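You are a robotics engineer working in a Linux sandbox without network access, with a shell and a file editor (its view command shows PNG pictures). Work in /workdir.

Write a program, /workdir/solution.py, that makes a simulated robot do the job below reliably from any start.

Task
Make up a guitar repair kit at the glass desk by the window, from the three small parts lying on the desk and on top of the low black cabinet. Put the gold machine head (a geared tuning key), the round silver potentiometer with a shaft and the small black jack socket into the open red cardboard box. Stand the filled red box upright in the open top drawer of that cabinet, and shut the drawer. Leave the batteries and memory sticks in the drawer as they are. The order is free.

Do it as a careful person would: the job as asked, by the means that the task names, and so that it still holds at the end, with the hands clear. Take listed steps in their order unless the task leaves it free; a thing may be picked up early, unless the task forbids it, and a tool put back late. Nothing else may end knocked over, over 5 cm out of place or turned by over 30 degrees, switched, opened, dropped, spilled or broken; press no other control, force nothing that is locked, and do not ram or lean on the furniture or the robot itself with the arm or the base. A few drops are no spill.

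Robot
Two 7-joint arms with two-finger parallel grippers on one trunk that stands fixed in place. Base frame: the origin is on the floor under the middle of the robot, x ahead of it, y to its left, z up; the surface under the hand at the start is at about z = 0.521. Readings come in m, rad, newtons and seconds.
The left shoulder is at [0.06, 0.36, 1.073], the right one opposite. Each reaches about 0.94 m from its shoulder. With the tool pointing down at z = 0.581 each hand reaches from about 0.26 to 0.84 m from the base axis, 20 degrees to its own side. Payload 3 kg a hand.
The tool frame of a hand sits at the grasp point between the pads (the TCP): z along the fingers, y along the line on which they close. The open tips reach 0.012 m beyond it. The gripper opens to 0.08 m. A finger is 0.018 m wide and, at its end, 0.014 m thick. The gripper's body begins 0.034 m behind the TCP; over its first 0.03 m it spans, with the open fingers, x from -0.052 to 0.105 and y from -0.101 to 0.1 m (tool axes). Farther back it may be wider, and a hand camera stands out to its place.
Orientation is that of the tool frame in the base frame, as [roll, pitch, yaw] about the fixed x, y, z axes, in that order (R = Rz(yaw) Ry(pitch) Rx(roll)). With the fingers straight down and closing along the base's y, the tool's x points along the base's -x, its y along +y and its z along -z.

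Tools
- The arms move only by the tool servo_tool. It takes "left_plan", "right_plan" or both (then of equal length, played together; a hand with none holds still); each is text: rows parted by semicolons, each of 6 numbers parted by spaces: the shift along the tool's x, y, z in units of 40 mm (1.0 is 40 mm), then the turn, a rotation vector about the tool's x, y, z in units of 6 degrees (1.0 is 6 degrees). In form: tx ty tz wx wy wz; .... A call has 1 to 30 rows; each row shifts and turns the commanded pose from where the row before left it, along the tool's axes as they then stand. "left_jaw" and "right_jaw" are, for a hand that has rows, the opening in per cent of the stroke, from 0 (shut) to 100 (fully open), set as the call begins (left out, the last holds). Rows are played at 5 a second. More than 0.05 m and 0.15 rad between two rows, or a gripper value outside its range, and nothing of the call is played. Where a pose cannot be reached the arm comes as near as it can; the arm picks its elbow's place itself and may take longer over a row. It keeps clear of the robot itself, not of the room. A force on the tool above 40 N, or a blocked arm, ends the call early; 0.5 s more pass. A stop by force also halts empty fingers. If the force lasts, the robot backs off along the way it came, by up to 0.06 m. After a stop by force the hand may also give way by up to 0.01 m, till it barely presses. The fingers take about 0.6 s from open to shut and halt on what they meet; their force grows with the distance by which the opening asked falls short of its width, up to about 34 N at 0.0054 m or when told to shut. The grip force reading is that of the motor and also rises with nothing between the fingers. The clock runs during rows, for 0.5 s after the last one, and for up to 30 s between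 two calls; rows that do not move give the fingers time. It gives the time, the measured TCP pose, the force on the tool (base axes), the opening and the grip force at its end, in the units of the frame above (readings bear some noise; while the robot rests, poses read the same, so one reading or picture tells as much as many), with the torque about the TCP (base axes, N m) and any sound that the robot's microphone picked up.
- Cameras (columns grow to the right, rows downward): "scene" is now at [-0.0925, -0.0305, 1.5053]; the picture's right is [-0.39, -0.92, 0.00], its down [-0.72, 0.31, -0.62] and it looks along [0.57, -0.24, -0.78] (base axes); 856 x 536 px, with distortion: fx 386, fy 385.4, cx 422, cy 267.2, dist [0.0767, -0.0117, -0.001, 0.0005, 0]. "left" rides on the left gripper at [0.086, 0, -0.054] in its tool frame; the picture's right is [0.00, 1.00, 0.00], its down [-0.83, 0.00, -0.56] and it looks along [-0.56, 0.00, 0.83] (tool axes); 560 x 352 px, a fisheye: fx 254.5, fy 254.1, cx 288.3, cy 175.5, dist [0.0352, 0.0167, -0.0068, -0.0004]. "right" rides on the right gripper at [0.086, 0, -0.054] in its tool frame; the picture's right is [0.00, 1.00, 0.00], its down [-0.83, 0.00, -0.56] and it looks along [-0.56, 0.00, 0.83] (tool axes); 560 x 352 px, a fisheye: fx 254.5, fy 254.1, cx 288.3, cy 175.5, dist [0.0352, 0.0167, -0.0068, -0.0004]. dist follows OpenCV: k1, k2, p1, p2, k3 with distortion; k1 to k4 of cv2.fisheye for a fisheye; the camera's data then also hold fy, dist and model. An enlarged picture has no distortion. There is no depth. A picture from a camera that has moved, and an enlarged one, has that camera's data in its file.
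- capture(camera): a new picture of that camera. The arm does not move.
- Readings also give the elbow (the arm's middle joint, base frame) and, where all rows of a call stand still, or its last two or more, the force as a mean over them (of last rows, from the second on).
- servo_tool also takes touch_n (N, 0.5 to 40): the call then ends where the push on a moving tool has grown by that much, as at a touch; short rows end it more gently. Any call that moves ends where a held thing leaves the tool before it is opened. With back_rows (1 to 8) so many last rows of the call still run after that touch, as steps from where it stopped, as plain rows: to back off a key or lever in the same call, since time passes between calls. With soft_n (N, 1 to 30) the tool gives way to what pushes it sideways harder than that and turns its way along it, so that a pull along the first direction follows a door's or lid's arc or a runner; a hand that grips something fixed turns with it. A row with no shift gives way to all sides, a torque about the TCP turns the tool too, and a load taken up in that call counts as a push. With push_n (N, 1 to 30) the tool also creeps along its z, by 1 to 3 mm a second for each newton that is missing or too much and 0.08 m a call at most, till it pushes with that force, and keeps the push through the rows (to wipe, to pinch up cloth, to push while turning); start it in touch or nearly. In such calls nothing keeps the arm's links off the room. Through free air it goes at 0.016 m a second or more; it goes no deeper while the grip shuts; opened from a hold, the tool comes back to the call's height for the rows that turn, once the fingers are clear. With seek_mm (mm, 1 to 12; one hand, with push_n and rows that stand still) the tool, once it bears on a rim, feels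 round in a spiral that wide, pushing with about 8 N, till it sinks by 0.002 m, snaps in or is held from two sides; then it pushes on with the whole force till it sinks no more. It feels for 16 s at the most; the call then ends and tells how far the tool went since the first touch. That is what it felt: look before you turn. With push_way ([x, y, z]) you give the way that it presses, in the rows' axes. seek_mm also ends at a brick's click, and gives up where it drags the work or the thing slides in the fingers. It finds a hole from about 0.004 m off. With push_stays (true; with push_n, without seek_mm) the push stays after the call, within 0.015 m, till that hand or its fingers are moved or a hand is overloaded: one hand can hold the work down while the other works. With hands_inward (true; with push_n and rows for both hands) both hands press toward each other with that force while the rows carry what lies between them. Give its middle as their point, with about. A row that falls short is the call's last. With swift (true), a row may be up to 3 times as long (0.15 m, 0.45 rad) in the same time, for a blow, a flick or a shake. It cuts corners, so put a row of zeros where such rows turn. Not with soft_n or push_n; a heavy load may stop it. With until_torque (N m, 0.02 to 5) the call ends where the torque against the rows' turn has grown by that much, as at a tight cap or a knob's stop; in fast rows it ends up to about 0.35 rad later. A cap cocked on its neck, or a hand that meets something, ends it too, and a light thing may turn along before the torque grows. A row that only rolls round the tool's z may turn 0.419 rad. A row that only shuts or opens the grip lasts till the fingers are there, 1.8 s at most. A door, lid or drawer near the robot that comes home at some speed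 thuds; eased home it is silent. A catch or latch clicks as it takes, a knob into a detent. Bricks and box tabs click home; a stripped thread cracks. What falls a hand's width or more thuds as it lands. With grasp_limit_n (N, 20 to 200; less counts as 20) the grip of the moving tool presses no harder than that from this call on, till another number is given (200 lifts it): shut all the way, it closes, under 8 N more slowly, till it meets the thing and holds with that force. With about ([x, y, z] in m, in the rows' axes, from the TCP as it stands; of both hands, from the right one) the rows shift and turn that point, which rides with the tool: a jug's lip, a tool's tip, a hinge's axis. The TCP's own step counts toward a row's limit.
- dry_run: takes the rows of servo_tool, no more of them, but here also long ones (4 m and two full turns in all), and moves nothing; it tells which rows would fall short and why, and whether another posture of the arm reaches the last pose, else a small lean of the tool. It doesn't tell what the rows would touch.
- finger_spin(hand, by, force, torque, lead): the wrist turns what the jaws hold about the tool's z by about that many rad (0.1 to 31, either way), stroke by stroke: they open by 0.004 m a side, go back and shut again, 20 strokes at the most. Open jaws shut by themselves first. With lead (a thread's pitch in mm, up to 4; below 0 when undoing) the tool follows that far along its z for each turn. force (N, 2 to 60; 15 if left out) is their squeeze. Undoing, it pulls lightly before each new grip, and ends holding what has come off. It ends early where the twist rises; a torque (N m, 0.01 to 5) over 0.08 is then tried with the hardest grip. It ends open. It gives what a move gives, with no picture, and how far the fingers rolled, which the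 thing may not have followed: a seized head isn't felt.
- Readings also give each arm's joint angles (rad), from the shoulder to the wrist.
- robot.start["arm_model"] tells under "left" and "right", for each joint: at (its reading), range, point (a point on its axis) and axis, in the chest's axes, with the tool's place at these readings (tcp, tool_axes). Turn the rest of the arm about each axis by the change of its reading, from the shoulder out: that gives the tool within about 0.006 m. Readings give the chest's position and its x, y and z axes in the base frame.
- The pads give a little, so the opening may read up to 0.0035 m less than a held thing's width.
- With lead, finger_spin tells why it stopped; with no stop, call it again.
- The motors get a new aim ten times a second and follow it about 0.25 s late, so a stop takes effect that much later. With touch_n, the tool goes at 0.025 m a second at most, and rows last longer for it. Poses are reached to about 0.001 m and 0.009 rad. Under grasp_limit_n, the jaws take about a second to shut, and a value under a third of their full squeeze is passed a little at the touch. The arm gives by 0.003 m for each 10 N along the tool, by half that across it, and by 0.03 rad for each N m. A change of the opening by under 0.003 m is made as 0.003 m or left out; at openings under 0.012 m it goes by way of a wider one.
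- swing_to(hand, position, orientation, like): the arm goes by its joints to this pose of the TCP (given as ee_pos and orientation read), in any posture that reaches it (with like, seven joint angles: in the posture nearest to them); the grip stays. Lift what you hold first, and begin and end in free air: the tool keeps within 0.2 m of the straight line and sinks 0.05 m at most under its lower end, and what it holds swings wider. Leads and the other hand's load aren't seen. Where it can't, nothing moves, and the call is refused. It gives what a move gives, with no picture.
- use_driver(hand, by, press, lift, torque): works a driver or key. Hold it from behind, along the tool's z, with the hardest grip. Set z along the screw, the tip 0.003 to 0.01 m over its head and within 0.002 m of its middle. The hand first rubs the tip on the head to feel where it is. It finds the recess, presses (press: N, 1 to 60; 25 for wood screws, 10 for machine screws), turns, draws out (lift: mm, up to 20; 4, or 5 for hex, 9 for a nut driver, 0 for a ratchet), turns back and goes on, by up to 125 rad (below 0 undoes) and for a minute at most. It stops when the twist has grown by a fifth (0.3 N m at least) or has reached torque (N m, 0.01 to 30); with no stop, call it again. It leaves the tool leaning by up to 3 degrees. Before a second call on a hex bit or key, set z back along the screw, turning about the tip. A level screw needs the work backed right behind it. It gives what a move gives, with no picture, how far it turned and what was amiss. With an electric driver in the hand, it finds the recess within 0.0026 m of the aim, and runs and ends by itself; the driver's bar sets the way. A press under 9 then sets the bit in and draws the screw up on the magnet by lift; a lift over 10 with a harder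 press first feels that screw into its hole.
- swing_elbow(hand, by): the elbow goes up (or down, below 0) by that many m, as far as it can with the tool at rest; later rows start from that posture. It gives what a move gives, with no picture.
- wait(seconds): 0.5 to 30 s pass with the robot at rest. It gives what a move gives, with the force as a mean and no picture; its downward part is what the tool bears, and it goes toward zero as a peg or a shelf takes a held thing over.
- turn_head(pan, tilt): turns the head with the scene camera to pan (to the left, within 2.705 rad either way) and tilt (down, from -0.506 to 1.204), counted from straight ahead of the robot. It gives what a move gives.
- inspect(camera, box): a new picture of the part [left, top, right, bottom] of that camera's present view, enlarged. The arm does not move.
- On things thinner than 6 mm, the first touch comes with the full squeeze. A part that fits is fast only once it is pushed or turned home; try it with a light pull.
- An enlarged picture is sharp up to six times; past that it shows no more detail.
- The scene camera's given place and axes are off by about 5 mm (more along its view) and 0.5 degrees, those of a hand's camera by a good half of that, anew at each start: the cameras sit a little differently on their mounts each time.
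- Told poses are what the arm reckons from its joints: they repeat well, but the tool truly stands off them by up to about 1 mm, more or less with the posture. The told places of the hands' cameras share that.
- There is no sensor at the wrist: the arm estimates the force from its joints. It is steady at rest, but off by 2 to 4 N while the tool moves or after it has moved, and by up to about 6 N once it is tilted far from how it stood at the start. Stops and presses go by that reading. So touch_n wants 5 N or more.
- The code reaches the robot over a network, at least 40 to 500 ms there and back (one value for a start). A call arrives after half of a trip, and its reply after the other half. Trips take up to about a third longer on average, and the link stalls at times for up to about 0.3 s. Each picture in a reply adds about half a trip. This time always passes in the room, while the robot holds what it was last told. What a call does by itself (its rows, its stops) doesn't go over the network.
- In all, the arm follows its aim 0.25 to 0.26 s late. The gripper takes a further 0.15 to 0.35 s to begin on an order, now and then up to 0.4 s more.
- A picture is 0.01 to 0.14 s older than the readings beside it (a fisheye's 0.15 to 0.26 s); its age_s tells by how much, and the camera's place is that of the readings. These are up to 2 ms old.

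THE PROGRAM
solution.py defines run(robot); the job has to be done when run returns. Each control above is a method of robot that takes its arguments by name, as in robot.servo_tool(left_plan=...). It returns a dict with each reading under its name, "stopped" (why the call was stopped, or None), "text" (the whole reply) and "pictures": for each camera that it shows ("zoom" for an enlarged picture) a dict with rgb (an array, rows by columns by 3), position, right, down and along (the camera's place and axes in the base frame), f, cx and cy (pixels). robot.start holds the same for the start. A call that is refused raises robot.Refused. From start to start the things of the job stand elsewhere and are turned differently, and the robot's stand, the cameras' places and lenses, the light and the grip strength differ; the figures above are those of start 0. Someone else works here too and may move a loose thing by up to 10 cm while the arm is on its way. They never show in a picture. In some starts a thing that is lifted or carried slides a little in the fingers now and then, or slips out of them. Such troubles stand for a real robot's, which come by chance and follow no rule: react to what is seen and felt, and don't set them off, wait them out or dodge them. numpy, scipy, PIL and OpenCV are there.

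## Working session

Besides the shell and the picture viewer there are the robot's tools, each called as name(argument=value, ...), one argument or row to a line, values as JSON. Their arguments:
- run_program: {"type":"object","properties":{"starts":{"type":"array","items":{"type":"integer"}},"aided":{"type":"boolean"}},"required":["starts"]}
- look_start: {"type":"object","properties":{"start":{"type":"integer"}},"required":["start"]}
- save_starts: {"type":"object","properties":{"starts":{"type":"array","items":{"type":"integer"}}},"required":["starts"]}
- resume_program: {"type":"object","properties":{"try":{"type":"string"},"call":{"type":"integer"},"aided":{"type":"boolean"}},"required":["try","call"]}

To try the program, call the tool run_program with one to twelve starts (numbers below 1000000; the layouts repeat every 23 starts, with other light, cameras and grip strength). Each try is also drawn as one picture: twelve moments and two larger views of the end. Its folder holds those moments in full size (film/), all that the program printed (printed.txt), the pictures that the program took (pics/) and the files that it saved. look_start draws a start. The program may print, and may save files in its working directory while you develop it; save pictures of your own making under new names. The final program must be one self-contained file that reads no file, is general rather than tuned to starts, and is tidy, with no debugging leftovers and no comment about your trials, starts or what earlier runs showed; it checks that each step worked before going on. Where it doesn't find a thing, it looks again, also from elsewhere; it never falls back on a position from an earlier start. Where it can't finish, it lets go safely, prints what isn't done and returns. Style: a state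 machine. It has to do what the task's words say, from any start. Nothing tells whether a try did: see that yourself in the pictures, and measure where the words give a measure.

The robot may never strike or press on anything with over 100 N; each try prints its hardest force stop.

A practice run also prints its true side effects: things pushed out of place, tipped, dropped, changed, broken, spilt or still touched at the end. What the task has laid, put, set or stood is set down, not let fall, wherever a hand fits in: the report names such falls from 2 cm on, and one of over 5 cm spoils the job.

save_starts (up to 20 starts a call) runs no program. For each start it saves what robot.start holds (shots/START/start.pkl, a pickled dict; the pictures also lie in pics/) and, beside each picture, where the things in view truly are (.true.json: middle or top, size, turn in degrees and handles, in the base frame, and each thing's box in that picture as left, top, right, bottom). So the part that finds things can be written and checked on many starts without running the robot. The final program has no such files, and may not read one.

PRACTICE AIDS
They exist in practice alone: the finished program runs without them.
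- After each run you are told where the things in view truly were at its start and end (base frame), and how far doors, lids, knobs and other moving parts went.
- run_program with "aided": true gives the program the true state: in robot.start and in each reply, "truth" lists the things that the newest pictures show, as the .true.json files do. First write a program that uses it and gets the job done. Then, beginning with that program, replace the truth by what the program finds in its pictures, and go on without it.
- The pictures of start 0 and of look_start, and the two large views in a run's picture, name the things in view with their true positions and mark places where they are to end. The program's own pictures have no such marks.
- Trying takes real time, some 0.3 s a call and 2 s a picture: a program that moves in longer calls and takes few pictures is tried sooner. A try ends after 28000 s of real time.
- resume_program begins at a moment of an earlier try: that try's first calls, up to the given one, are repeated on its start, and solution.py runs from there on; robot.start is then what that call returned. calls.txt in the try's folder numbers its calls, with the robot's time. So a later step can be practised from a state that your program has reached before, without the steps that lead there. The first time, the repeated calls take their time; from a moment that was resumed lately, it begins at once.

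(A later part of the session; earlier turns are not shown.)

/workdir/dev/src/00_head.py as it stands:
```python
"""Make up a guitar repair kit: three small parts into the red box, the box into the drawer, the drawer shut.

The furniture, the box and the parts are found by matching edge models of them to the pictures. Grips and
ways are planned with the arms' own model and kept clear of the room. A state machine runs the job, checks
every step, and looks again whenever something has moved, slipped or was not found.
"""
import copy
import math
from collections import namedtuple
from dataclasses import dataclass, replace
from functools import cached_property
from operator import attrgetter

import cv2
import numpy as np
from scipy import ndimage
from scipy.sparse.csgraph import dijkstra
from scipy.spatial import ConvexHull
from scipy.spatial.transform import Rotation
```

```bash
cd /workdir; cat dev/src/70_plans*
```

```text
# ---------------------------------------------------------------- where the tool goes

HOVER = 0.09
FIRM_BITE, EASY_SPAN = 0.004, 0.038
TILTS = (0, 0.25, 0.5, 0.65, -0.25, -0.5, -0.7, -0.8, -0.9, -1.0, -1.1, -1.2)
RIM = (0.060, 0.025)
BOX_WALLS = [slab(-0.07, 0.07, RIM[1], 0.035, 0, BOX_HEIGHT), slab(-0.07, 0.07, -0.035, -RIM[1], 0, BOX_HEIGHT),
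             slab(RIM[0], 0.07, -0.035, 0.035, 0, BOX_HEIGHT), slab(-0.07, -RIM[0], -0.035, 0.035, 0, BOX_HEIGHT)]

FILLING = pose(tool_axes(np.array([np.pi / 2, -np.pi / 2])), 0.05 * UP)
GRIPPING = pose(tool_axes(*grid([0, np.pi], [0, 0.4, -0.4]).T), 0.06 * UP)


@dataclass
class Reach:
    """A straight way from a hovering pose down to the pose in which the jaws shut or open."""
    hover: np.ndarray
    pose: np.ndarray
    posture: np.ndarray
    opening: float = JAW_STROKE
    width: float = 0.064
    bite: float = 0.01
    sweep: float = 0.0
    span: float = 0.0


class Load:
    """A thing in the hand."""

    def __init__(self, thing, grip, tool, width):
        self.thing, self.grip, self.width = thing, grip, width
        self.seat = shifted(np.linalg.inv(tool) @ thing.pose, [0, grip.sweep, 0])
        edge = thing.shape.points
        self.balls = np.insert(apply(self.seat, edge[::len(edge) // 80]), 3, 0.001, axis=1)


def backed(T, distance):
    return T @ pose(p=[0, 0, -distance])


def ranked(hand, hovers, poses, worth, in_hand, obstacles):
    """Those straight ways that the arm can go clear of everything: (index, Reach), the best first."""
    ways = np.stack([hovers, pose(poses[:, :3, :3], (hovers + poses)[:, :3, 3] / 2), poses], 1)
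    q, room = hand.workable(ways, in_hand, obstacles)
    order = np.argsort(0.0004 * hand.effort(q) - worth)
    return [(i, Reach(hovers[i], poses[i], q[i])) for i in order if room[i] > 0.002]


def pad_bites(shape, T, axes):
    """Try the pads all over a part, for each orientation of the tool.

    Gives the tool's offsets from the part's middle in its own axes, the widths between the pads, and how
    far inside the pads two squarely opposed contacts lie.
    """
    cell = 0.002
    ticks = np.arange(-16, 17) * cell
    offsets, to_part = grid(ticks, [0], ticks), T[:3, :3].T @ axes
    ends = shape.crossing(shape.middle + offsets @ to_part.transpose(0, 2, 1), to_part[:, None, :, 1])
    near, far = np.clip(ends, -1, 1).reshape(2, -1, len(ticks), len(ticks))
    low, high = (sign * ndimage.maximum_filter(np.maximum.accumulate(sign * side, 2), (1, 11, 13), mode="nearest")
                 for sign, side in ((-1, near), (1, far)))
    x, z = np.abs(np.meshgrid(ticks[12:21], ticks[11:22], indexing="ij"))
    depth = np.minimum(np.minimum(0.009 - x, 0.7 * (0.01 - z)), 0.007)
    bites = ndimage.grey_dilation(2 * (far - near), structure=depth[None], mode="nearest") - 2 * np.abs(high - low)
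    offsets = offsets + (high + low).reshape(len(axes), -1, 1) * [0, 0.5, 0] - [0, 0, FINGERTIP - 0.01]
    return offsets, (high - low).reshape(len(axes), -1), bites.reshape(len(axes), -1)


def part_grip(hand, part, obstacles):
    """The best grip on a part: firm, upright, slim across the box's mouth, and with the part hanging low.

    A part just out of reach is taken off centre, so that the finger that reaches farther sweeps it in.
    """
    shape, T = part.shape, part.pose
    flat = T[:3, np.abs(T[2, :3]).argmin()]
    headings, tilts = grid(heading_of(flat) + np.arange(36) * np.pi / 18, TILTS).T
    axes, middle = tool_axes(headings, tilts), apply(T, shape.middle)
    offsets, widths, bites = pad_bites(shape, T, axes)
    centred = pose(axes[:, None], middle + offsets @ axes.transpose(0, 2, 1))
    extent = (apply(T, shape.corners) - middle) @ axes
    top, bottom = (end[:, None] - offsets[..., 2] for end in (extent[..., 2].min(1), extent[..., 2].max(1)))
    lowest = (axes[:, 2] @ hand_balls(0)[:, :3].T - hand_balls(0)[:, 3]).min(1)
    possible = (bites > 0) & (top > -0.03) & (centred[..., 2, 3] + lowest[:, None] > part.spot[2] + 0.0028)
    worth = bites + 0.05 * np.minimum(bottom, 0.044) - 0.02 * np.abs(offsets[..., 0])
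    spans = sum(np.maximum((side * extent[..., 0]).max(1)[:, None] - side * offsets[..., 0], 0.012) for side in (1, -1))
    worth -= 0.002 * np.abs(tilts)[:, None] + 0.1 * np.maximum(spans - 0.026, 0) + 0.3 * np.maximum(spans - EASY_SPAN, 0)
    worth -= sum(0.002 * (swivel(axes, failed)[:, None] < 0.3) for failed in part.failed_grips)
    grips = []
    for opening, sweep in [(0.056, 0), (0.036, 0)] + [(JAW_STROKE, s) for s in (0.013, -0.013, 0.024, -0.024)]:
        poses = shifted(centred, sweep * axes[:, None, :, 1])
        usable = possible & (widths < opening - 0.015 - 2 * abs(sweep))
        usable[usable] = hand.shortfall(poses[usable]) < 0
        turns = np.flatnonzero(usable.any(1))
        best = turns, np.where(usable, worth, -1)[turns].argmax(1)
        ways = ranked(hand, backed(poses[best], HOVER), poses[best], worth[best], hand_balls(opening), obstacles)
        grips += [replace(way, opening=opening, sweep=sweep, width=widths[best][i], bite=bites[best][i], span=spans[best][i])
                  for i, way in ways[:1]]
        if grips and grips[-1].bite >= FIRM_BITE:
            break
    return max(grips, key=lambda grip: min(grip.bite, FIRM_BITE) - 0.05 * abs(grip.sweep), default=None)


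def box_grips(hand, T, obstacles):
    """Grips across the width of the box at pose T, the best first."""
    headings, tilts, along, height = grid([0, np.pi], np.linspace(-0.6, 0.6, 7), np.linspace(-0.03, 0.03, 5),
                                          [0.048, 0.054, 0.06, 0.066]).T
    holds = pose(tool_axes(headings, tilts), np.c_[along, 0 * along, height])
    free = clearance(carried(holds, PALM), [slab(-0.068, 0.068, -0.03, 0.03, 0, BOX_HEIGHT)]) > 0.003
    worth = -0.005 * np.abs(tilts) - 0.1 * np.abs(along) - 0.15 * height
    poses = T @ holds[free]
    hovers = shifted(backed(poses, 0.03), 0.05 * UP)
    return [grip for _, grip in ranked(hand, hovers, poses, worth[free], hand_balls(JAW_STROKE), obstacles)]


def set_downs(hand, seat, goals, obstacles):
    """Ways of standing the box at the goals when it sits in the hand like this; earlier goals are preferred."""
    poses = goals @ np.linalg.inv(seat)
    ways = ranked(hand, shifted(poses, 0.08 * UP), poses, -0.0001 * np.arange(len(goals)), hand_balls(JAW_STROKE), obstacles)
    return [replace(way, hover=shifted(way.pose, np.clip((hand.pose - way.pose)[2, 3], CARRY_GAP, 0.04) * UP)) for _, way in ways]


def drops(hand, box, inside, obstacles):
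    """Ways of lowering the held part deep into the box, clear of its walls and of the parts `inside`."""
    load = hand.load
    opening, hang = hand.opening + 0.008, load.balls[:, 2].max()
    slews = np.radians([0, 15, -15, 30, -30])
    headings, along, across = grid(np.r_[slews + np.pi / 2, slews - np.pi / 2], np.arange(-7, 8) * 0.005, np.arange(-6, 7) * 0.0025).T
    places = pose(tool_axes(headings), np.c_[along, across, np.full_like(along, max(BOX_HEIGHT - 0.03, hang + 0.004))])
    walls = [clearance(carried(places, balls), BOX_WALLS) for balls in (finger_balls(opening), load.balls)]
    middles = apply(places @ load.seat, load.thing.shape.middle[None])[:, 0, :2]
    apart = np.min([np.abs(middles[:, 0] - other) for other in inside] + [0.02 + np.abs(middles[:, 0])], 0)
    worth = np.minimum(np.minimum(*walls), 0.005) + 0.05 * np.add(*walls) + 0.25 * apart - 0.3 * np.abs(middles[:, 1])
    worth += 0.002 * (np.linalg.norm(((box @ places)[:, :2, 3] - hand.pose[:2, 3]), axis=1) < 0.015)
    best = worth.reshape(2 * len(slews), -1).argmax(1) + np.arange(0, len(worth), len(worth) // (2 * len(slews)))
    best = best[np.minimum(*walls)[best] > 0.001]
    poses = box @ places[best]
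    hovers = shifted(poses, (BOX_HEIGHT + hang + 0.028 - places[best, 2, 3:]) * UP)
    return [replace(way, opening=opening) for _, way in ranked(hand, hovers, poses, worth[best], hand.bulk(), obstacles)]


def serves(hand, boxes, approaches, obstacles):
    """For many poses of the box: whether the hand comes down on it in one of these ways, with reach to spare."""
    spare = shifted(boxes, 0.02 * unit((boxes[:, :3, 3] - hand.shoulder) * [1, 1, 0]))
    ways = approaches[:, None] @ pose(p=[[0, 0, -0.09], [0, 0, 0]])
    served = (hand.shortfall(spare[:, None] @ approaches) < 0).ravel()
    served[served] = hand.workable((boxes[:, None, None] @ ways).reshape(-1, 2, 4, 4)[served], hand_balls(0.03), obstacles)[1] > 0.002
    return served.reshape(len(boxes), len(approaches)).any(1)


def intrusion(hand, part, boxes):
    """How far the box, at each of many poses, stands in the way of the arm that reaches for a part."""
    way = hand.shoulder - part.spot
    far = np.linalg.norm(way) > 0.88
    lane = capsule(part.spot + 0.04 * UP, part.spot + 0.04 * UP + 0.4 * far * unit(way), 0.15 if far else 0.06)
    return np.maximum(0, -clearance(carried(boxes, np.insert(BOX.points[::8], 3, 0, axis=1)), [lane]))


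def vantage(hand, spot, distance, obstacles, screens, tried):
    """A posture from which the hand's camera looks down on a spot, away from the `tried` eye points."""
    headings, tilts, gazes, ranges = grid(np.arange(12) * np.pi / 6, [0.3, 0, -0.35, -0.7, -1.1], [0.1, 0.45],
                                          [distance, 1.4 * distance]).T
    axes, sights = tool_axes(headings, tilts), tool_axes(headings, tilts + gazes)[:, :, 2]
    eyes = spot - ranges[:, None] * sights
    poses = pose(axes, eyes - axes @ hand.lens.eye)
    q, room = hand.workable(poses[:, None], hand.bulk(), obstacles)
    worth = -np.maximum(sights[:, 2], -0.9) - 0.06 * hand.effort(q) - ranges
    worth -= sum(0.5 * np.exp(-np.linalg.norm(eyes - eye, axis=1) / 0.1) for eye in tried)
    usable = (room > 0.025) & in_sight(eyes, spot + 0.01 * UP, screens)
    return q[np.where(usable, worth, -np.inf).argmax()] if usable.any() else None


def drawer_push(hand, room, obstacles):
    """The shut fingers' way down in front of the drawer, and their pose when it is home; or None."""
    aside, headings, first, last = grid([0.1, 0.06, 0.01, -0.04, -0.08], [0, np.pi], [0, 0.3], [0.5, 0.65]).T

    def pushing(opening, tilts):
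        axes = tool_axes(headings, tilts * np.cos(headings))
        face = 0.002 - opening - 0.009 * np.cos(tilts) - FINGERTIP * np.sin(tilts)
        return room.frame @ pose(axes, np.c_[face, aside, np.full_like(face, FRONT_Z - 0.009)])

    starts = pushing(room.opening + 0.035, last if room.opening < 0.1 else first)
    ends, hovers = pushing(0, last), shifted(starts, 0.09 * UP)
    worth = 0.02 * np.abs(aside - 0.005) - 0.001 * (first + last + headings)
    for i, way in ranked(hand, hovers, starts, worth, hand_balls(0), obstacles + room.drawer()):
        path = hand.track(np.r_[between(way.hover, way.pose, 0.03), between(way.pose, ends[i], 0.03)], way.posture)
        if path is not None and clearance(hand.balls(path, PALM), obstacles).min() > 0.005:
            return way, ends[i]
    return None
```

```bash
cd /workdir; sed -n 1,300p dev/src/80_job*
```

```text
# ---------------------------------------------------------------- the job

MOST_STEPS, MOST_SETBACKS, MOST_STAGINGS, MOST_FALSE_LEADS, MOST_RETAKES = 100, 20, 8, 6, 3


class Job:
    """The state machine: each state does one step, checks it, and returns the next state."""

    def __init__(self, robot):
        self.machine = Machine(robot)
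        self.hands = self.machine.hands
        self.room = None
        self.box, self.parts = Thing(BOX), [Thing(shape) for shape in PARTS]
        self.hand = self.part = None
        self.goals = None
        self.inside = []
        self.stagings = self.setbacks = 0
        self.stowed = self.shut = False

    def run(self):
        state = self.survey
        for _ in range(MOST_STEPS):
            try:
                state = state()
            except (Setback, self.machine.robot.Refused) as trouble:
                print(f"{state.__name__}: {trouble}")
                self.setbacks += 1
                state = self.recover if self.setbacks < MOST_SETBACKS else None
            if state is None:
                break
        self.finish()

    # ---- states

    def survey(self):
        """Find the furniture, then take the arms out of the head's view."""
        views = [self.machine.unveiled(picture) for picture in self.machine.robot.start["pictures"].values()]
        room = Room(views)
        pan, tilt = self.machine.now["head pan, tilt"]
        for offsets in ((-0.4, 0.4), (-1.0, 1.0)):
            if room.lead < 1.2:
                views += [self.machine.turn_head(pan + offset, 0.85) for offset in offsets]
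                room = Room(views)
        if room.lead < 0.4:
            print("The desk and the cabinet were not found.")
            return None
        self.room = room
        return self.search

    def search(self):
        """Look for what is missing: where it last was, all over with the head, then with the hands."""
        tried = []
        for thing in self.missing():
            for look in range(3):
                if thing.trace is not None and thing.pose is None:
                    thing.lose(tumbled=look == 2)
                    self.scan_by_hand(thing.trace, tried)
        for by_hand in (False, True, True):
            for spot in self.tiles_by_promise():
                if self.missing():
                    self.scan_by_hand(spot, tried) if by_hand else self.scan_by_head(spot)
            for thing in self.missing():
                if thing.fell_at_box:
                    print(f"The {thing.name} fell at the box's mouth and lies nowhere outside it.")
                    thing.packed = True
                elif thing.guess and len(thing.empty_spots) < MOST_FALSE_LEADS:
                    thing.found_at(thing.guess.pose)
                else:
                    thing.lose(tumbled=by_hand)
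        for thing in self.missing():
            print(f"The {thing.name} was not found.")
            thing.given_up = True
        return self.choose

    def choose(self):
        """Decide on the next step, and on the hand for it."""
        box = self.box
        if self.missing():
            return self.search
        if box.given_up:
            return None
        loose = [part for part in self.parts if part.pose is not None and not part.given_up]
        self.stowed = self.in_drawer(box.pose)
        if self.stowed and not loose:
            return self.shut_drawer
        scenery, places = self.scenery(box), self.drawer_places()
        porters = [hand for hand in self.nearest_hands(self.room.frame[:3, 3]) if serves(hand, places[:6], GRIPPING, scenery).any()]
        if not porters:
            raise Setback("no hand reaches into the drawer")
        ready = [hand for hand in porters if self.box_grip(hand, places, scenery)]
        fillers = [hand for hand in self.hands if serves(hand, box.pose[None], FILLING, scenery)[0]]
        porter = (ready or porters)[0]
        tasks = sorted(((part, self.taker(part, fillers)) for part in loose),
                       key=lambda task: (task[1] is porter and porter not in fillers, len(task[0].failed_grips) // 2, task[1] is porter))
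        if not tasks or (ready and not self.stowed and porter not in fillers and all(hand is porter for _, hand in tasks)):
            self.hand = porter
            return self.stow_box if ready else self.restage([(porter, GRIPPING)], tasks)
        self.part, self.hand = tasks[0]
        needs = [(self.hand, FILLING), (porter, GRIPPING), (tasks[-1][1], FILLING)]
        if self.hand not in fillers:
            return self.restage(needs, tasks)
        in_the_way = intrusion(self.hand, self.part, box.pose[None])[0] > 0.02
        if (not ready and self.stagings == 0) or (in_the_way and self.stagings <= len(self.part.failed_grips)):
            return self.restage(needs, tasks, otherwise=self.pick_part)
        return self.pick_part

    def restage(self, needs, tasks, otherwise=None):
        """Pick places for the box that serve as many of the needs as can be, and the hand that takes it there."""
        self.stagings += 1
        scenery = self.scenery(self.box)
        handover = [[(needs[0][0], GRIPPING)]] * (otherwise is None)
        for wanted in ([needs[:n] for n in range(len(needs), 0, -1)] + handover) * (self.stagings <= MOST_STAGINGS):
            goals = self.staging_places(wanted, tasks)
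            for hand in self.nearest_hands(self.box.spot):
                if len(goals) and self.box_grip(hand, goals, scenery):
                    self.hand, self.goals = hand, goals
                    return self.stage_box
        if otherwise is None:
            (tasks[0][0] if tasks else self.box).given_up = True
            raise Setback("there is no place for the box that the hands can work at")
        return otherwise

    def stage_box(self):
        """Stand the box where the hands that need it can work over it."""
        self.move_box(self.hand, self.goals)
        return self.choose

    def pick_part(self):
        hand, part = self.hand, self.part

        def plan():
            grips = (part_grip(hand, part, self.obstacles(hand, part, margin=margin)) for margin in (0.012, 0.004))
            return next(filter(None, grips), None)

        grip = self.hover_over(hand, part, plan)
        self.take(hand, part, grip)
        part.fell_at_box = False
        awkward = grip.sweep or grip.span > EASY_SPAN or (grip.bite < FIRM_BITE and hand.shortfall(grip.pose) > -0.01)
        return self.draw_nearer if awkward and part.retakes < MOST_RETAKES else self.put_part

    def draw_nearer(self):
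        """Bring a part that could only be taken awkwardly to a nearer and freer place, to take it anew."""
        hand, part = self.hand, self.part
        part.retakes += 1
        slews, lengths = grid(np.linspace(-1.6, 1.6, 9), [0.07, 0.04]).T
        shifts = lengths[:, None] * (turn(UP, slews) @ unit((hand.shoulder - part.spot) * [1, 1, 0]))
        raised, obstacles = shifted(hand.pose, 0.003 * UP), self.obstacles(hand, margin=0.004)
        goals, spots = shifted(raised, shifts), part.spot + shifts
        q, reached = hand.solve(goals, hand.joints)
        room = clearance(hand.balls(q, PALM), obstacles)
        usable = reached & (room > 0) & (self.room.inset(spots, part.spot[2]) > 0.04)
        if not usable.any():
            return self.put_part
        ring = np.insert(turn(UP, np.arange(24) * np.pi / 12) @ [0.11, 0, 0.04], 3, 0, axis=1)
        freedom = (clearance(carried(pose(p=spots), ring)[..., None, :], obstacles) > 0).mean(1)
        worth = np.minimum(room, 0.03) + 0.1 * freedom - np.maximum(hand.shortfall(goals), -0.06)
        hand.follow(np.r_[raised[None], between(raised, goals[np.where(usable, worth, -1).argmax()], 0.004)], touch_n=10)
        self.set_down(hand, shifted(hand.pose, -0.003 * UP), hand.opening + 0.02)
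        return self.choose

    def put_part(self):
        """Carry the part over the box, lower it in and let go."""
        hand, part, box = self.hand, self.part, self.box
        self.lift(hand)
        avoid = list(self.inside)
        for _ in range(6):
            self.carry(hand, drops(hand, box.pose, avoid, self.obstacles(hand, box)))
            self.measure(box, hand)
            ways = drops(hand, box.pose, avoid, self.obstacles(hand, box))
            way = next((way for way in ways if self.is_at(hand, way.hover)), None)
            if way is None:
                continue
            self.haul(hand, between(hand.pose, way.hover, 0.005))
            hand.way_out = way.hover
            hand.move(way.pose, 0.005, touch_n=6)
            self.check_load(hand)
            x, _, z = self.in_box(hand.pose @ hand.load.seat, part.shape.middle)
            if max(z, self.in_box(hand.pose)[2]) < BOX_HEIGHT - 0.005:
                self.let_go(hand, way.opening)
                self.measure(box, hand)
                return self.choose
            avoid.append(x)
            self.haul(hand, between(hand.pose, way.hover, 0.01))
            hand.way_out = None
        raise Setback(f"the {part.name} does not go into the box")

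    def stow_box(self):
        self.move_box(self.hand, self.drawer_places())
        return self.choose

    def shut_drawer(self):
        """Push the drawer's front above the handle with shut fingers, and ease it home."""
        room = self.room
        for hand in self.nearest_hands(apply(room.frame, [-0.15, 0, FRONT_Z])):
            push = drawer_push(hand, room, self.scenery(self.box, drawer=False))
            if push:
                break
        else:
            raise Setback("no hand can push the drawer")
        way, home = push
        inward = room.frame[:3, 0]
        self.clear_for(hand)
        hand.set_jaws(0)
        hand.travel(way.posture, self.obstacles(hand))
        hand.way_out = way.hover
        hand.move(way.pose, 0.01, touch_n=8)
        if gap(hand.pose, way.pose) > 0.006:
            raise Setback("the fingers met something in front of the drawer")
        stopped = (hand.move(shifted(home, -0.02 * inward), 0.005, touch_n=22)
                   or hand.move(shifted(home, 0.015 * inward), 0.001, touch_n=15))
        short = (home - hand.pose)[:3, 3] @ inward
        hand.way_out = None
        hand.move(shifted(hand.pose, -0.03 * inward), 0.01)
        hand.move(shifted(hand.pose, 0.12 * UP - 0.05 * inward))
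        room.opening = max(short, 0)
        self.view_drawer(hand)
        if not stopped or short > 0.012 or room.opening > 0.025:
            raise Setback(f"the drawer is still about {max(short, room.opening):.3f} m open")
        self.shut = True
        return None

    def recover(self):
        """Set down what is held, and draw the hands back."""
        for hand in self.hands:
            if hand.holds():
                self.put_back(hand)
            elif hand.way_out is not None:
                self.let_go(hand, hand.opening)
        return self.shut_drawer if self.stowed and self.room.opening < 0.2 else self.choose

    def finish(self):
        """Leave the hands empty and clear, and tell what is not done."""
        try:
            if self.room:
                self.recover()
                self.park(*self.hands)
        except (Setback, self.machine.robot.Refused) as trouble:
            print(f"finish: {trouble}")
        undone = [f"the {part.name} is not known to be in the box" for part in self.parts if not part.packed]
        undone += ["the box is not in the drawer"] * (not self.stowed) + ["the drawer is not shut"] * (not self.shut)
        print("Not done: " + "; ".join(undone) + "." if undone else "The kit is in the drawer and the drawer is shut.")

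    # ---- looking

    def missing(self):
        return [thing for thing in (self.box, *self.parts) if thing.pose is None and not thing.packed and not thing.given_up]

    def tiles_by_promise(self):
        """The tiles, first those near where a missing thing last was and those near the robot."""
        hints = [thing.trace for thing in self.missing() if thing.trace is not None] or [hand.shoulder for hand in self.hands]
        return sorted(self.room.tiles(), key=lambda tile: min(np.linalg.norm(tile - hint) for hint in hints))

    def sightings(self, wanted, view, centre):
        """Matches (score, pose, thing) for the wanted things in a view of the surface round `centre`, the best first."""
        parts, leads = [thing for thing in wanted if thing is not self.box], []
        if self.box in wanted:
            plan = Plan(view, centre + 0.04 * UP, self.room.tile, 0.003)
            leads.append(([self.box], plan.peaks(smooth(redness(plan.rgb) * plan.valid, 8), 0.1, 0.08), 0.07))
        if parts:
            plan = Plan(view, centre + 0.008 * UP, self.room.tile, 0.0008)
            leads.append((parts, plan.peaks(plan.clutter(), 0.04, 0.1), 0.028))
        found = []
        for things, spots, span in leads:
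            spots[:, 2] = centre[2]
            seen = in_sight(view.eye, spots + 0.008 * UP, self.scenery(*wanted))
            for spot in spots[seen & (self.room.inset(spots, centre[2]) > -span / 3)][:5]:
                found.append(max((self.match(thing, [view], spot, span) for thing in things), key=score_of))
        return sorted(found, key=score_of, reverse=True)

    def scan(self, view, centre):
        """Take the clear sightings of what is missing, and keep the best of the doubtful ones."""
        for sighting in self.sightings(self.missing(), view, centre):
            thing = sighting.thing
            if thing.pose is None and sighting.score > SURE:
                thing.found_at(sighting.pose)
            elif thing.pose is None and sighting.score > (thing.guess.score if thing.guess else LIKELY):
                thing.guess = sighting

    def match(self, thing, views, spot, span):
        """A thing's likeliest pose near a spot. It lies on a surface, seldom far from its trace, and hardly where it was not."""
        score, T = thing.shape.match(views, spot, span, thing.rests)
        doubts = sum(np.linalg.norm((T[:3, 3] - empty)[:2]) < 0.03 for empty in thing.empty_spots)
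        doubts += 0.5 * (thing.trace is not None and np.linalg.norm((T[:3, 3] - thing.trace)[:2]) > 0.15)
        return Sighting(score * 0.7 ** doubts * (self.room.inset(T[:3, 3], spot[2]) > -0.008), T, thing)

    def scan_by_head(self, spot):
        self.park(*self.hands)
        self.scan(self.machine.picture_of(spot, self.room.tile), spot)

    def scan_by_hand(self, spot, tried):
        for hand in self.nearest_hands(spot):
            if self.move_to_see(hand, spot, 0.28, tried):
                self.scan(self.machine.picture_of(spot, self.room.tile, hand), spot)
                return

    def move_to_see(self, hand, spot, distance, tried):
        there = [thing for thing in (self.box, *self.parts) if thing.pose is not None and np.linalg.norm(thing.spot - spot) < 0.02]
        posture = vantage(hand, spot, distance, self.scenery(), self.scenery(*there), tried)
        if posture is not None:
            self.clear_for(hand)
```

```bash
cd /workdir; sed -n 301,600p dev/src/80_job*; cat dev/devtools.py dev/drop.py dev/build.py
```

```text
            hand.set_jaws(JAW_STROKE)
            hand.travel(posture, self.obstacles(hand))
            tried.append(hand.camera().eye)
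        return posture is not None

    def close_up(self, thing, hand):
        return self.machine.picture_of(thing.spot, thing.shape.radius + thing.leeway, hand)

    def look_at(self, thing, hand):
        """The best match for a thing at its place, or else a clear one round about."""
        here = self.match(thing, [self.close_up(thing, hand)], thing.spot, thing.leeway)
        if here.score > SURE:
            return here
        others = self.sightings([thing], self.machine.capture(hand.name), thing.spot)
        return next((other for other in others if other.score > SURE), here)

    def measure(self, thing, hand):
        """Measure a thing's pose.

        In glare or shade a free hand looks again from other sides. A part that may lie any way up is judged
        from three sides together, as a mirror image in the glass can pass for it from one.
        """
        eyes = [hand.camera().eye]

        def from_elsewhere():
            return not hand.load and len(eyes) < 3 and self.move_to_see(hand, thing.spot, 0.2, eyes)

        if len(thing.rests) > 1:
            views = [self.close_up(thing, hand)]
            while from_elsewhere():
                views.append(self.close_up(thing, hand))
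            best, least = self.match(thing, views, thing.spot, thing.leeway), LIKELY
        else:
            best, least = self.look_at(thing, hand), LIKELY if thing is self.box else (LIKELY + SURE) / 2
            while best.score <= SURE and from_elsewhere():
                best = max(best, self.look_at(thing, hand), key=score_of)
        if best.score < least:
            thing.empty_spots.append(thing.spot)
            thing.lose(tumbled=False)
            raise Setback(f"the {thing.name} is not where it was")
        thing.confirmed_at(best.pose)

    def view_drawer(self, hand):
        """Measure anew where the cabinet stands and how far its drawer is open."""
        room = self.room
        if self.move_to_see(hand, apply(room.frame, [-room.opening / 2 - 0.03, 0, FRONT_Z]), 0.28, []):
            self.machine.act("wait", seconds=0.5)
            view = self.machine.capture(hand.name)
            room.refine([view], 0.008)
            room.opening = room.measure_drawer([view])

    # ---- places and obstacles

    def scenery(self, *without, drawer=True, margin=0.012):
        """Everything that an arm must keep clear of, but for the other arm and the given things."""
        held = [hand.load.thing for hand in self.hands if hand.load]
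        things = [thing.obstacle() for thing in (self.box, *self.parts) if thing.pose is not None and thing not in (*without, *held)]
        bases = [capsule(hand.shoulder - 0.4 * UP, hand.shoulder - 0.13 * UP, 0.075) for hand in self.hands]
        return (grown(self.room.fixtures(), margin) + self.room.furniture() + self.room.drawer() * drawer
                + grown(things, 0.6 * margin) + PLATFORM + bases)

    def obstacles(self, hand, *without, **options):
        other = self.other(hand)
        return self.scenery(*without, **options) + other.skeleton(other.joints)

    def other(self, hand):
        return self.hands[hand is self.hands[0]]

    def nearest_hands(self, spot):
        return sorted(self.hands, key=lambda hand: np.linalg.norm(spot - hand.shoulder))

    def taker(self, part, fillers):
        """The hand for a part: one that reaches both it and the box with ease, or else the nearer one."""
        easy = [hand for hand in self.nearest_hands(part.spot) if hand in fillers and np.linalg.norm(part.spot - hand.shoulder) < 0.85]
        return easy[0] if easy and not part.failed_grips else self.nearest_hands(part.spot)[0]

    def box_grip(self, hand, goals, obstacles):
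        """The best grip on the box with which the hand can also stand it at one of the goals."""
        grips = box_grips(hand, self.box.pose, obstacles)
        return next((grip for grip in grips[:6] + grips[6::12]
                     if set_downs(hand, np.linalg.inv(grip.pose) @ self.box.pose, goals, obstacles)), None)

    def drawer_places(self):
        """Poses of the box in the free front part of the drawer, the neatest first."""
        x, y, headings = grid([0, 0.025, -0.025], [0, 0.03, -0.03], np.radians([0, 180, 90, 270, 45, 135, 225, 315])).T
        places = self.room.frame @ level(headings, np.c_[x + 0.15 - self.room.opening, y, np.full_like(x, DRAWER_Z)])
        return places[[self.in_drawer(T, 0.02) for T in places]]

    def in_box(self, T, point=(0, 0, 0)):
        return apply(np.linalg.inv(self.box.pose) @ T, point)

    def in_drawer(self, T, margin=-0.005):
        return bool(abs(T[2, 3] - DRAWER_Z) < 0.01 and self.room.inset(apply(T, BOX.corners), DRAWER_Z).min() > margin)

    def staging_places(self, needs, tasks):
        """Free poses for the box on the desk that serve all these needs, the easiest for the hands first."""
        x, y, headings = grid(np.arange(-0.07, 0.2, 0.03), np.arange(0.29, 0.9, 0.04), np.arange(6) * np.pi / 6).T
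        places = self.room.frame @ level(headings, np.c_[x, y, np.full_like(x, DESK_Z)])
        others = self.room.fixtures() + [part.obstacle() for part in self.parts if part.pose is not None]
        outline = apply(places, BOX.points[::8])
        free = (self.room.inset(outline, DESK_Z).min(1) > 0.02) & (clearance(np.insert(outline, 3, 0, axis=2), others) > 0.05)
        for hand, approaches in needs:
            free &= (hand.shortfall(places[:, None] @ approaches) < -0.015).any(1)
        places = places[free]
        strain = np.max([np.linalg.norm(places[:, :3, 3] - hand.shoulder, axis=1) for hand, _ in needs], 0)
        cost = np.maximum(strain, 0.68) + 0.1 * np.linalg.norm(places[:, :3, 3] - self.box.spot, axis=1)
        places = places[np.argsort(cost + sum(2 * intrusion(hand, part, places) for part, hand in tasks))[:30]]
        for hand, approaches in needs:
            places = places[serves(hand, places, approaches, self.scenery(self.box))]
        return np.stack([places, places @ level(np.pi, [0, 0, 0])], 1).reshape(-1, 4, 4)

    # ---- moving

    def park(self, *hands):
        """Fold the arms away to their own sides."""
        for hand in hands:
            bearings = hand.side * np.radians([50, 40, 60, 30, 70, 20])
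            poses = pose(tool_axes(bearings), hand.shoulder + np.c_[0.38 * np.cos(bearings), 0.38 * np.sin(bearings), np.full(6, 0.03)])
            q, room = hand.workable(poses[:, None], hand.bulk(), self.scenery())
            if hand.effort(q).min() > 0.1:
                hand.travel(q[np.minimum(room, 0.05).argmax()], self.obstacles(hand))

    def clear_for(self, hand):
        self.park(self.other(hand))

    @staticmethod
    def is_at(hand, T):
        return gap(hand.pose, T) < 0.025 and swivel(hand.pose, T) < 0.3

    def hover_over(self, hand, thing, plan):
        """Go over a thing and look, until the grip planned from the last good look starts where the hand is."""
        self.clear_for(hand)
        grip = plan()
        if grip:
            self.approach(hand, grip)
        if grip or self.move_to_see(hand, thing.spot, 0.2, []):
            self.measure(thing, hand)
            for _ in range(3):
                grip, spot = plan(), thing.spot
                if grip is None:
                    break
                if self.is_at(hand, grip.hover):
                    return grip
                self.approach(hand, grip)
                sighting = self.look_at(thing, hand)
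                if sighting.score > SURE:
                    thing.found_at(sighting.pose)
                hover, down = shifted(np.array([grip.hover, grip.pose]), thing.spot - spot)
                if gap(down, grip.pose) < 0.007 and hand.shortfall(down) < 0:
                    return replace(grip, hover=hover, pose=down)
        thing.failed_grips.append(hand.pose)
        thing.given_up = len(thing.failed_grips) > 4
        raise Setback(f"the {hand.name} hand has no grip on the {thing.name}")

    def approach(self, hand, grip):
        hand.set_jaws(grip.opening)
        hand.travel(grip.posture, self.obstacles(hand))

    def take(self, hand, thing, grip):
        """Go down round a thing and shut the jaws; on the box only so far at first that a miss can't tip it."""
        hand.move(grip.hover, 0.01, **{f"{hand.name}_jaw": 100 * grip.opening / JAW_STROKE})
        hand.way_out = grip.hover
        hand.move(grip.pose, 0.005, touch_n=8)
        if gap(hand.pose, grip.pose) > 0.004:
            self.let_be(hand, thing, grip, "met something above")
        for opening, force in ((grip.width - 0.011, 25), (0, 25)) if thing is self.box else ((0, 200),):
            hand.set_jaws(opening, grasp_limit_n=force)
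            if hand.opening < 0.002:
                thing.empty_spots.append(thing.spot)
            if hand.opening < 0.002 or abs(hand.opening - grip.width) > 0.006:
                self.let_be(hand, thing, grip, "missed")
        hand.load = Load(thing, grip, hand.pose, hand.opening)

    @staticmethod
    def let_be(hand, thing, grip, why):
        hand.set_jaws(grip.opening)
        thing.lose(tumbled=bool(thing.failed_grips) or thing.pose[2, 2] < 0.99)
        thing.failed_grips.append(grip.pose)
        raise Setback(f"the fingers {why} the {thing.name}")

    def check_load(self, hand):
        """If the load has gone, note where it may have landed."""
        if hand.load and not hand.holds():
            thing, T = hand.load.thing, hand.pose @ hand.load.seat
            if thing is not self.box and self.box.pose is not None:
                thing.fell_at_box = bool((np.abs(self.in_box(T, thing.shape.middle)[:2]) < np.add(RIM, 0.03)).all())
            self.note_release(hand)
            thing.lose(tumbled=apply(T, thing.shape.corners)[:, 2].min() > thing.spot[2] + 0.035)
            raise Setback(f"the {thing.name} slipped from the fingers")

    def note_release(self, hand):
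        """A load that leaves the hand comes to lie under it; one let go below the box's rim is packed."""
        thing, T, hand.load = hand.load.thing, hand.pose @ hand.load.seat, None
        lowest = apply(T, thing.shape.corners)[:, 2].min()
        thing.confirmed_at(shifted(T, (self.room.under(T[:3, 3])[2] - lowest) * UP))
        if thing is not self.box and self.box.pose is not None:
            middle = self.in_box(T, thing.shape.middle)
            if (np.abs(middle) < (*RIM, BOX_HEIGHT)).all():
                self.inside.append(middle[0])
                thing.packed, thing.pose = True, None

    def lift(self, hand):
        self.haul(hand, between(hand.pose, shifted(hand.pose, CARRY_GAP * UP), 0.005))
        hand.way_out = None

    def haul(self, hand, poses):
        stopped = hand.follow(poses)
        self.check_load(hand)
        if stopped or gap(hand.pose, poses[-1]) > 0.01:
            raise Setback(f"the {hand.name} hand was held up with the {hand.load.thing.name}")

    def carry(self, hand, ways):
        """Take the load to the start of the first of these ways that it can be carried to.

        The box narrows toward its rim, so the opening tells if it has slid; that is checked before it leaves its surface.
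        """
        load = hand.load
        for way in ways[:8]:
            for line in self.room.lanes(hand.pose, way.hover):
                poses = hand.carriage(hand.joints, line, hand.bulk(), self.obstacles(hand), load.thing is self.box)
                if poses is None:
                    continue
                leaving = next((i for i, T in enumerate(poses) if self.landing(hand, T) is None), None)
                if load.thing is self.box and leaving is not None:
                    self.haul(hand, poses[:max(leaving, 1)])
                    if hand.opening < load.width - 0.0025 and load.thing.retakes < MOST_RETAKES:
                        load.thing.retakes += 1
                        raise Setback("the red box has slid in the fingers")
                self.haul(hand, poses[leaving if load.thing is self.box else 0:])
                return way
        raise Setback(f"there is no way to carry the {load.thing.name}")

    def landing(self, hand, T):
        """The tool pose just below T at which the load stands freely on a surface, or None."""
        points = apply(T, hand.load.balls[:, :3])
        height = self.room.under(points.mean(0))[2]
        drop = points[:, 2].min() - height
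        free = clearance(np.insert(points - (drop - 0.005) * UP, 3, 0, axis=1), self.scenery()) > 0
        return shifted(T, -drop * UP) if free and drop < 0.03 and self.room.inset(points, height).min() > 0.005 else None

    def move_box(self, hand, goals):
        """Take the box across its width and stand it at one of the goals."""
        box = self.box
        self.take(hand, box, self.hover_over(hand, box, lambda: self.box_grip(hand, goals, self.obstacles(hand, box))))
        self.lift(hand)
        way = self.carry(hand, set_downs(hand, hand.load.seat, goals, self.obstacles(hand)))
        self.set_down(hand, way.pose, JAW_STROKE)
        self.measure(box, hand)
        if self.in_drawer(box.pose):
            self.view_drawer(hand)

    def set_down(self, hand, T, opening):
        """Lower the load until it stands, with the tool at about pose T; then let go."""
        hand.way_out = shifted(backed(T, 0.04), 0.05 * UP)
        hand.move(shifted(T, -0.008 * UP), 0.003, touch_n=6)
        self.check_load(hand)
        self.let_go(hand, opening)

    def put_back(self, hand):
        """Set the load down where it is if there is room, or else where it was taken."""
        grip = hand.load.grip
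        if hand.way_out is not None and gap(hand.pose, grip.pose) > 0.05:
            hand.move(hand.way_out, 0.01)
        hand.way_out = None
        try:
            if self.landing(hand, hand.pose) is None and gap(hand.pose, grip.pose) > 0.03:
                self.carry(hand, [replace(grip, hover=shifted(grip.pose, CARRY_GAP * UP))])
        except Setback as trouble:
            print(f"put_back: {trouble}")
        if hand.load:
            lowest = apply(hand.pose, hand.load.balls[:, :3])[:, 2].min()
            self.set_down(hand, shifted(hand.pose, (self.room.under(hand.pose[:3, 3])[2] - lowest) * UP), grip.opening)

    def let_go(self, hand, opening):
        """Open the jaws and leave by the way out."""
        if hand.load:
            self.note_release(hand)
        hand.set_jaws(opening)
        way_out, hand.way_out = hand.way_out, None
        hand.move(way_out, 0.012)


def run(robot):
    Job(robot).run()
# ---- development only
import pickle, time, builtins, traceback
NAMES={'machine head':'spare machine head','red box':'tea box','potentiometer':'two hundred fifty k potentiometer','jack socket':'jack socket'}
LOG=[]
def note(*a): LOG.append(' '.join(str(x) for x in a))
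class Recorder:
    def __init__(self, robot):
        self._robot, self.start, self.Refused, self.calls, self.truth = robot, robot.start, robot.Refused, [], {}
        self.see(robot.start)
    def see(self, r):
        for t in r.get('truth') or []:
            old = self.truth.get(t['name'])
            if old and (t['name'] in NAMES.values() or 'drawer' in t['name']) and 'centre' in t and np.abs(np.subtract(old['centre'], t['centre'])).max() > 0.004: note('      truth', t['name'][:8], t['centre'], t.get('yaw'), t.get('tilt'), t.get('now', ''))
            self.truth[t['name']] = t
    def __getattr__(self, name):
        def call(**kw):
            try: r = getattr(self._robot, name)(**kw)
            except self.Refused as e:
                self.calls.append((name, kw, str(e))); note('   #%d REFUSED' % len(self.calls), name, e); raise
            self.calls.append((name, kw, r)); self.see(r)
            extra = [l[:100] for l in r['text'].split('\n') if 'heard' in l or 'short' in l]
            if r.get('stopped') or extra:
                h = 'left' if 'left_plan' in kw or kw.get('hand') == 'left' else 'right'
                note('   #%d' % len(self.calls), name, str(r.get('stopped'))[:90], extra, r.get(h + '_ee_pos'), r.get(h + '_grip_width'))
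            return r
        return call
def run(robot):
    rec = Recorder(robot); t0 = time.time(); job = Job(rec)
    snaps = []
    def wrap(name):
        f = getattr(job, name)
        def g(*a):
            note('#%d t=%.0f' % (len(rec.calls), time.time() - t0), name, job.hand.name if job.hand and name in ('pick_part', 'stow_box') else '', job.part.name if name == 'pick_part' else '')
            snaps.append((len(rec.calls), name, job.room and dict(vars(job.room)), [(t.pose, t.packed) for t in (job.box, *job.parts)]))
            try: return f(*a)
            except Setback as e: note('   SETBACK', e); raise
        g.__name__ = name; setattr(job, name, g)
    for n in 'survey search stage_box pick_part draw_nearer put_part stow_box shut_drawer recover finish'.split(): wrap(n)
    match = Shape.match
    def m(self, view, spot, span, rests):
        sc, T = match(self, view, spot, span, rests); t = rec.truth.get(NAMES[self.name])
        if sc > 0.13 or span == 0.03 or span == 0.04:
            mid = apply(T, (self.corners.min(0) + self.corners.max(0)) / 2)
            note('    #%d match' % len(rec.calls), self.name[:7], '%.2f' % sc, 'span', span, 'v%d r%d' % (len(view), len(rests)), mid.round(3), 'up %.2f' % T[2, 2], *(('err', ((mid - t['centre']) * 1000).round(), round((np.degrees(heading_of(T[:, 0])) - t['yaw'] + 90) % 180 - 90)) if t else ()))
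        return sc, T
    Shape.match = m
    take = job.take
    def tk(hand, thing, grip):
        try: take(hand, thing, grip)
        finally: note('    #%d take' % len(rec.calls), hand.name, thing.name[:7], grip.pose[:3, 3].round(3), 'sweep %.0f' % (grip.sweep * 1000), 'tilt %.2f bite %.1f width %.1f got %.1f short %.3f' % (np.arccos(min(1, -grip.pose[2, 2])), grip.bite * 1000, grip.width * 1000, hand.opening * 1000, hand.shortfall(grip.pose)))
    job.take = tk
    vd = job.view_drawer
    def v(hand): vd(hand); note('    drawer', round(job.room.opening, 3), job.room.frame[:2, 3].round(3))
    job.view_drawer = v
    try: job.run()
    except Exception: note(traceback.format_exc()); print('CRASH')
    finally:
        Shape.match = match; note('t=%.0f' % (time.time() - t0))
        open('dev.txt', 'w').write('\n'.join(LOG) + '\n'); LOG.clear()
        pickle.dump((rec.start, rec.calls), open('rec.pkl', 'wb')); pickle.dump(snaps, open('snaps.pkl', 'wb'))
_pp = Job.put_part
def put_part(self):
    hand, part = self.hand, self.part
    if getattr(part, 'dropped', 0) < 1:
        part.dropped = getattr(part, 'dropped', 0) + 1
        rng = np.random.default_rng(int(hand.pose[0, 3] * 1e4) % 1000)
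        self.lift(hand)
        inward = unit((hand.shoulder - part.spot) * [1, 1, 0]) * 0.02
        T = shifted(hand.pose, 0.07 * UP + inward) @ pose(turn([*rng.normal(0, 1, 2), 0], 0.45))
        hand.move(T)
        hand.set_jaws(0.04); hand.set_jaws(0)
        self.check_load(hand)
    return _pp(self)
Job.put_part = put_part
import glob,sys
src=''.join(open(f).read().rstrip('\n')+'\n'+('\n' if f.endswith('00_head.py') else '\n\n') for f in sorted(glob.glob('/workdir/dev/src/*.py'))).rstrip('\n')+'\n'
for f in sys.argv[1:]: src+='\n\n'+open('/workdir/dev/'+f).read()
open('/workdir/solution.py','w').write(src); print(len(src.split('\n')),'lines')
```

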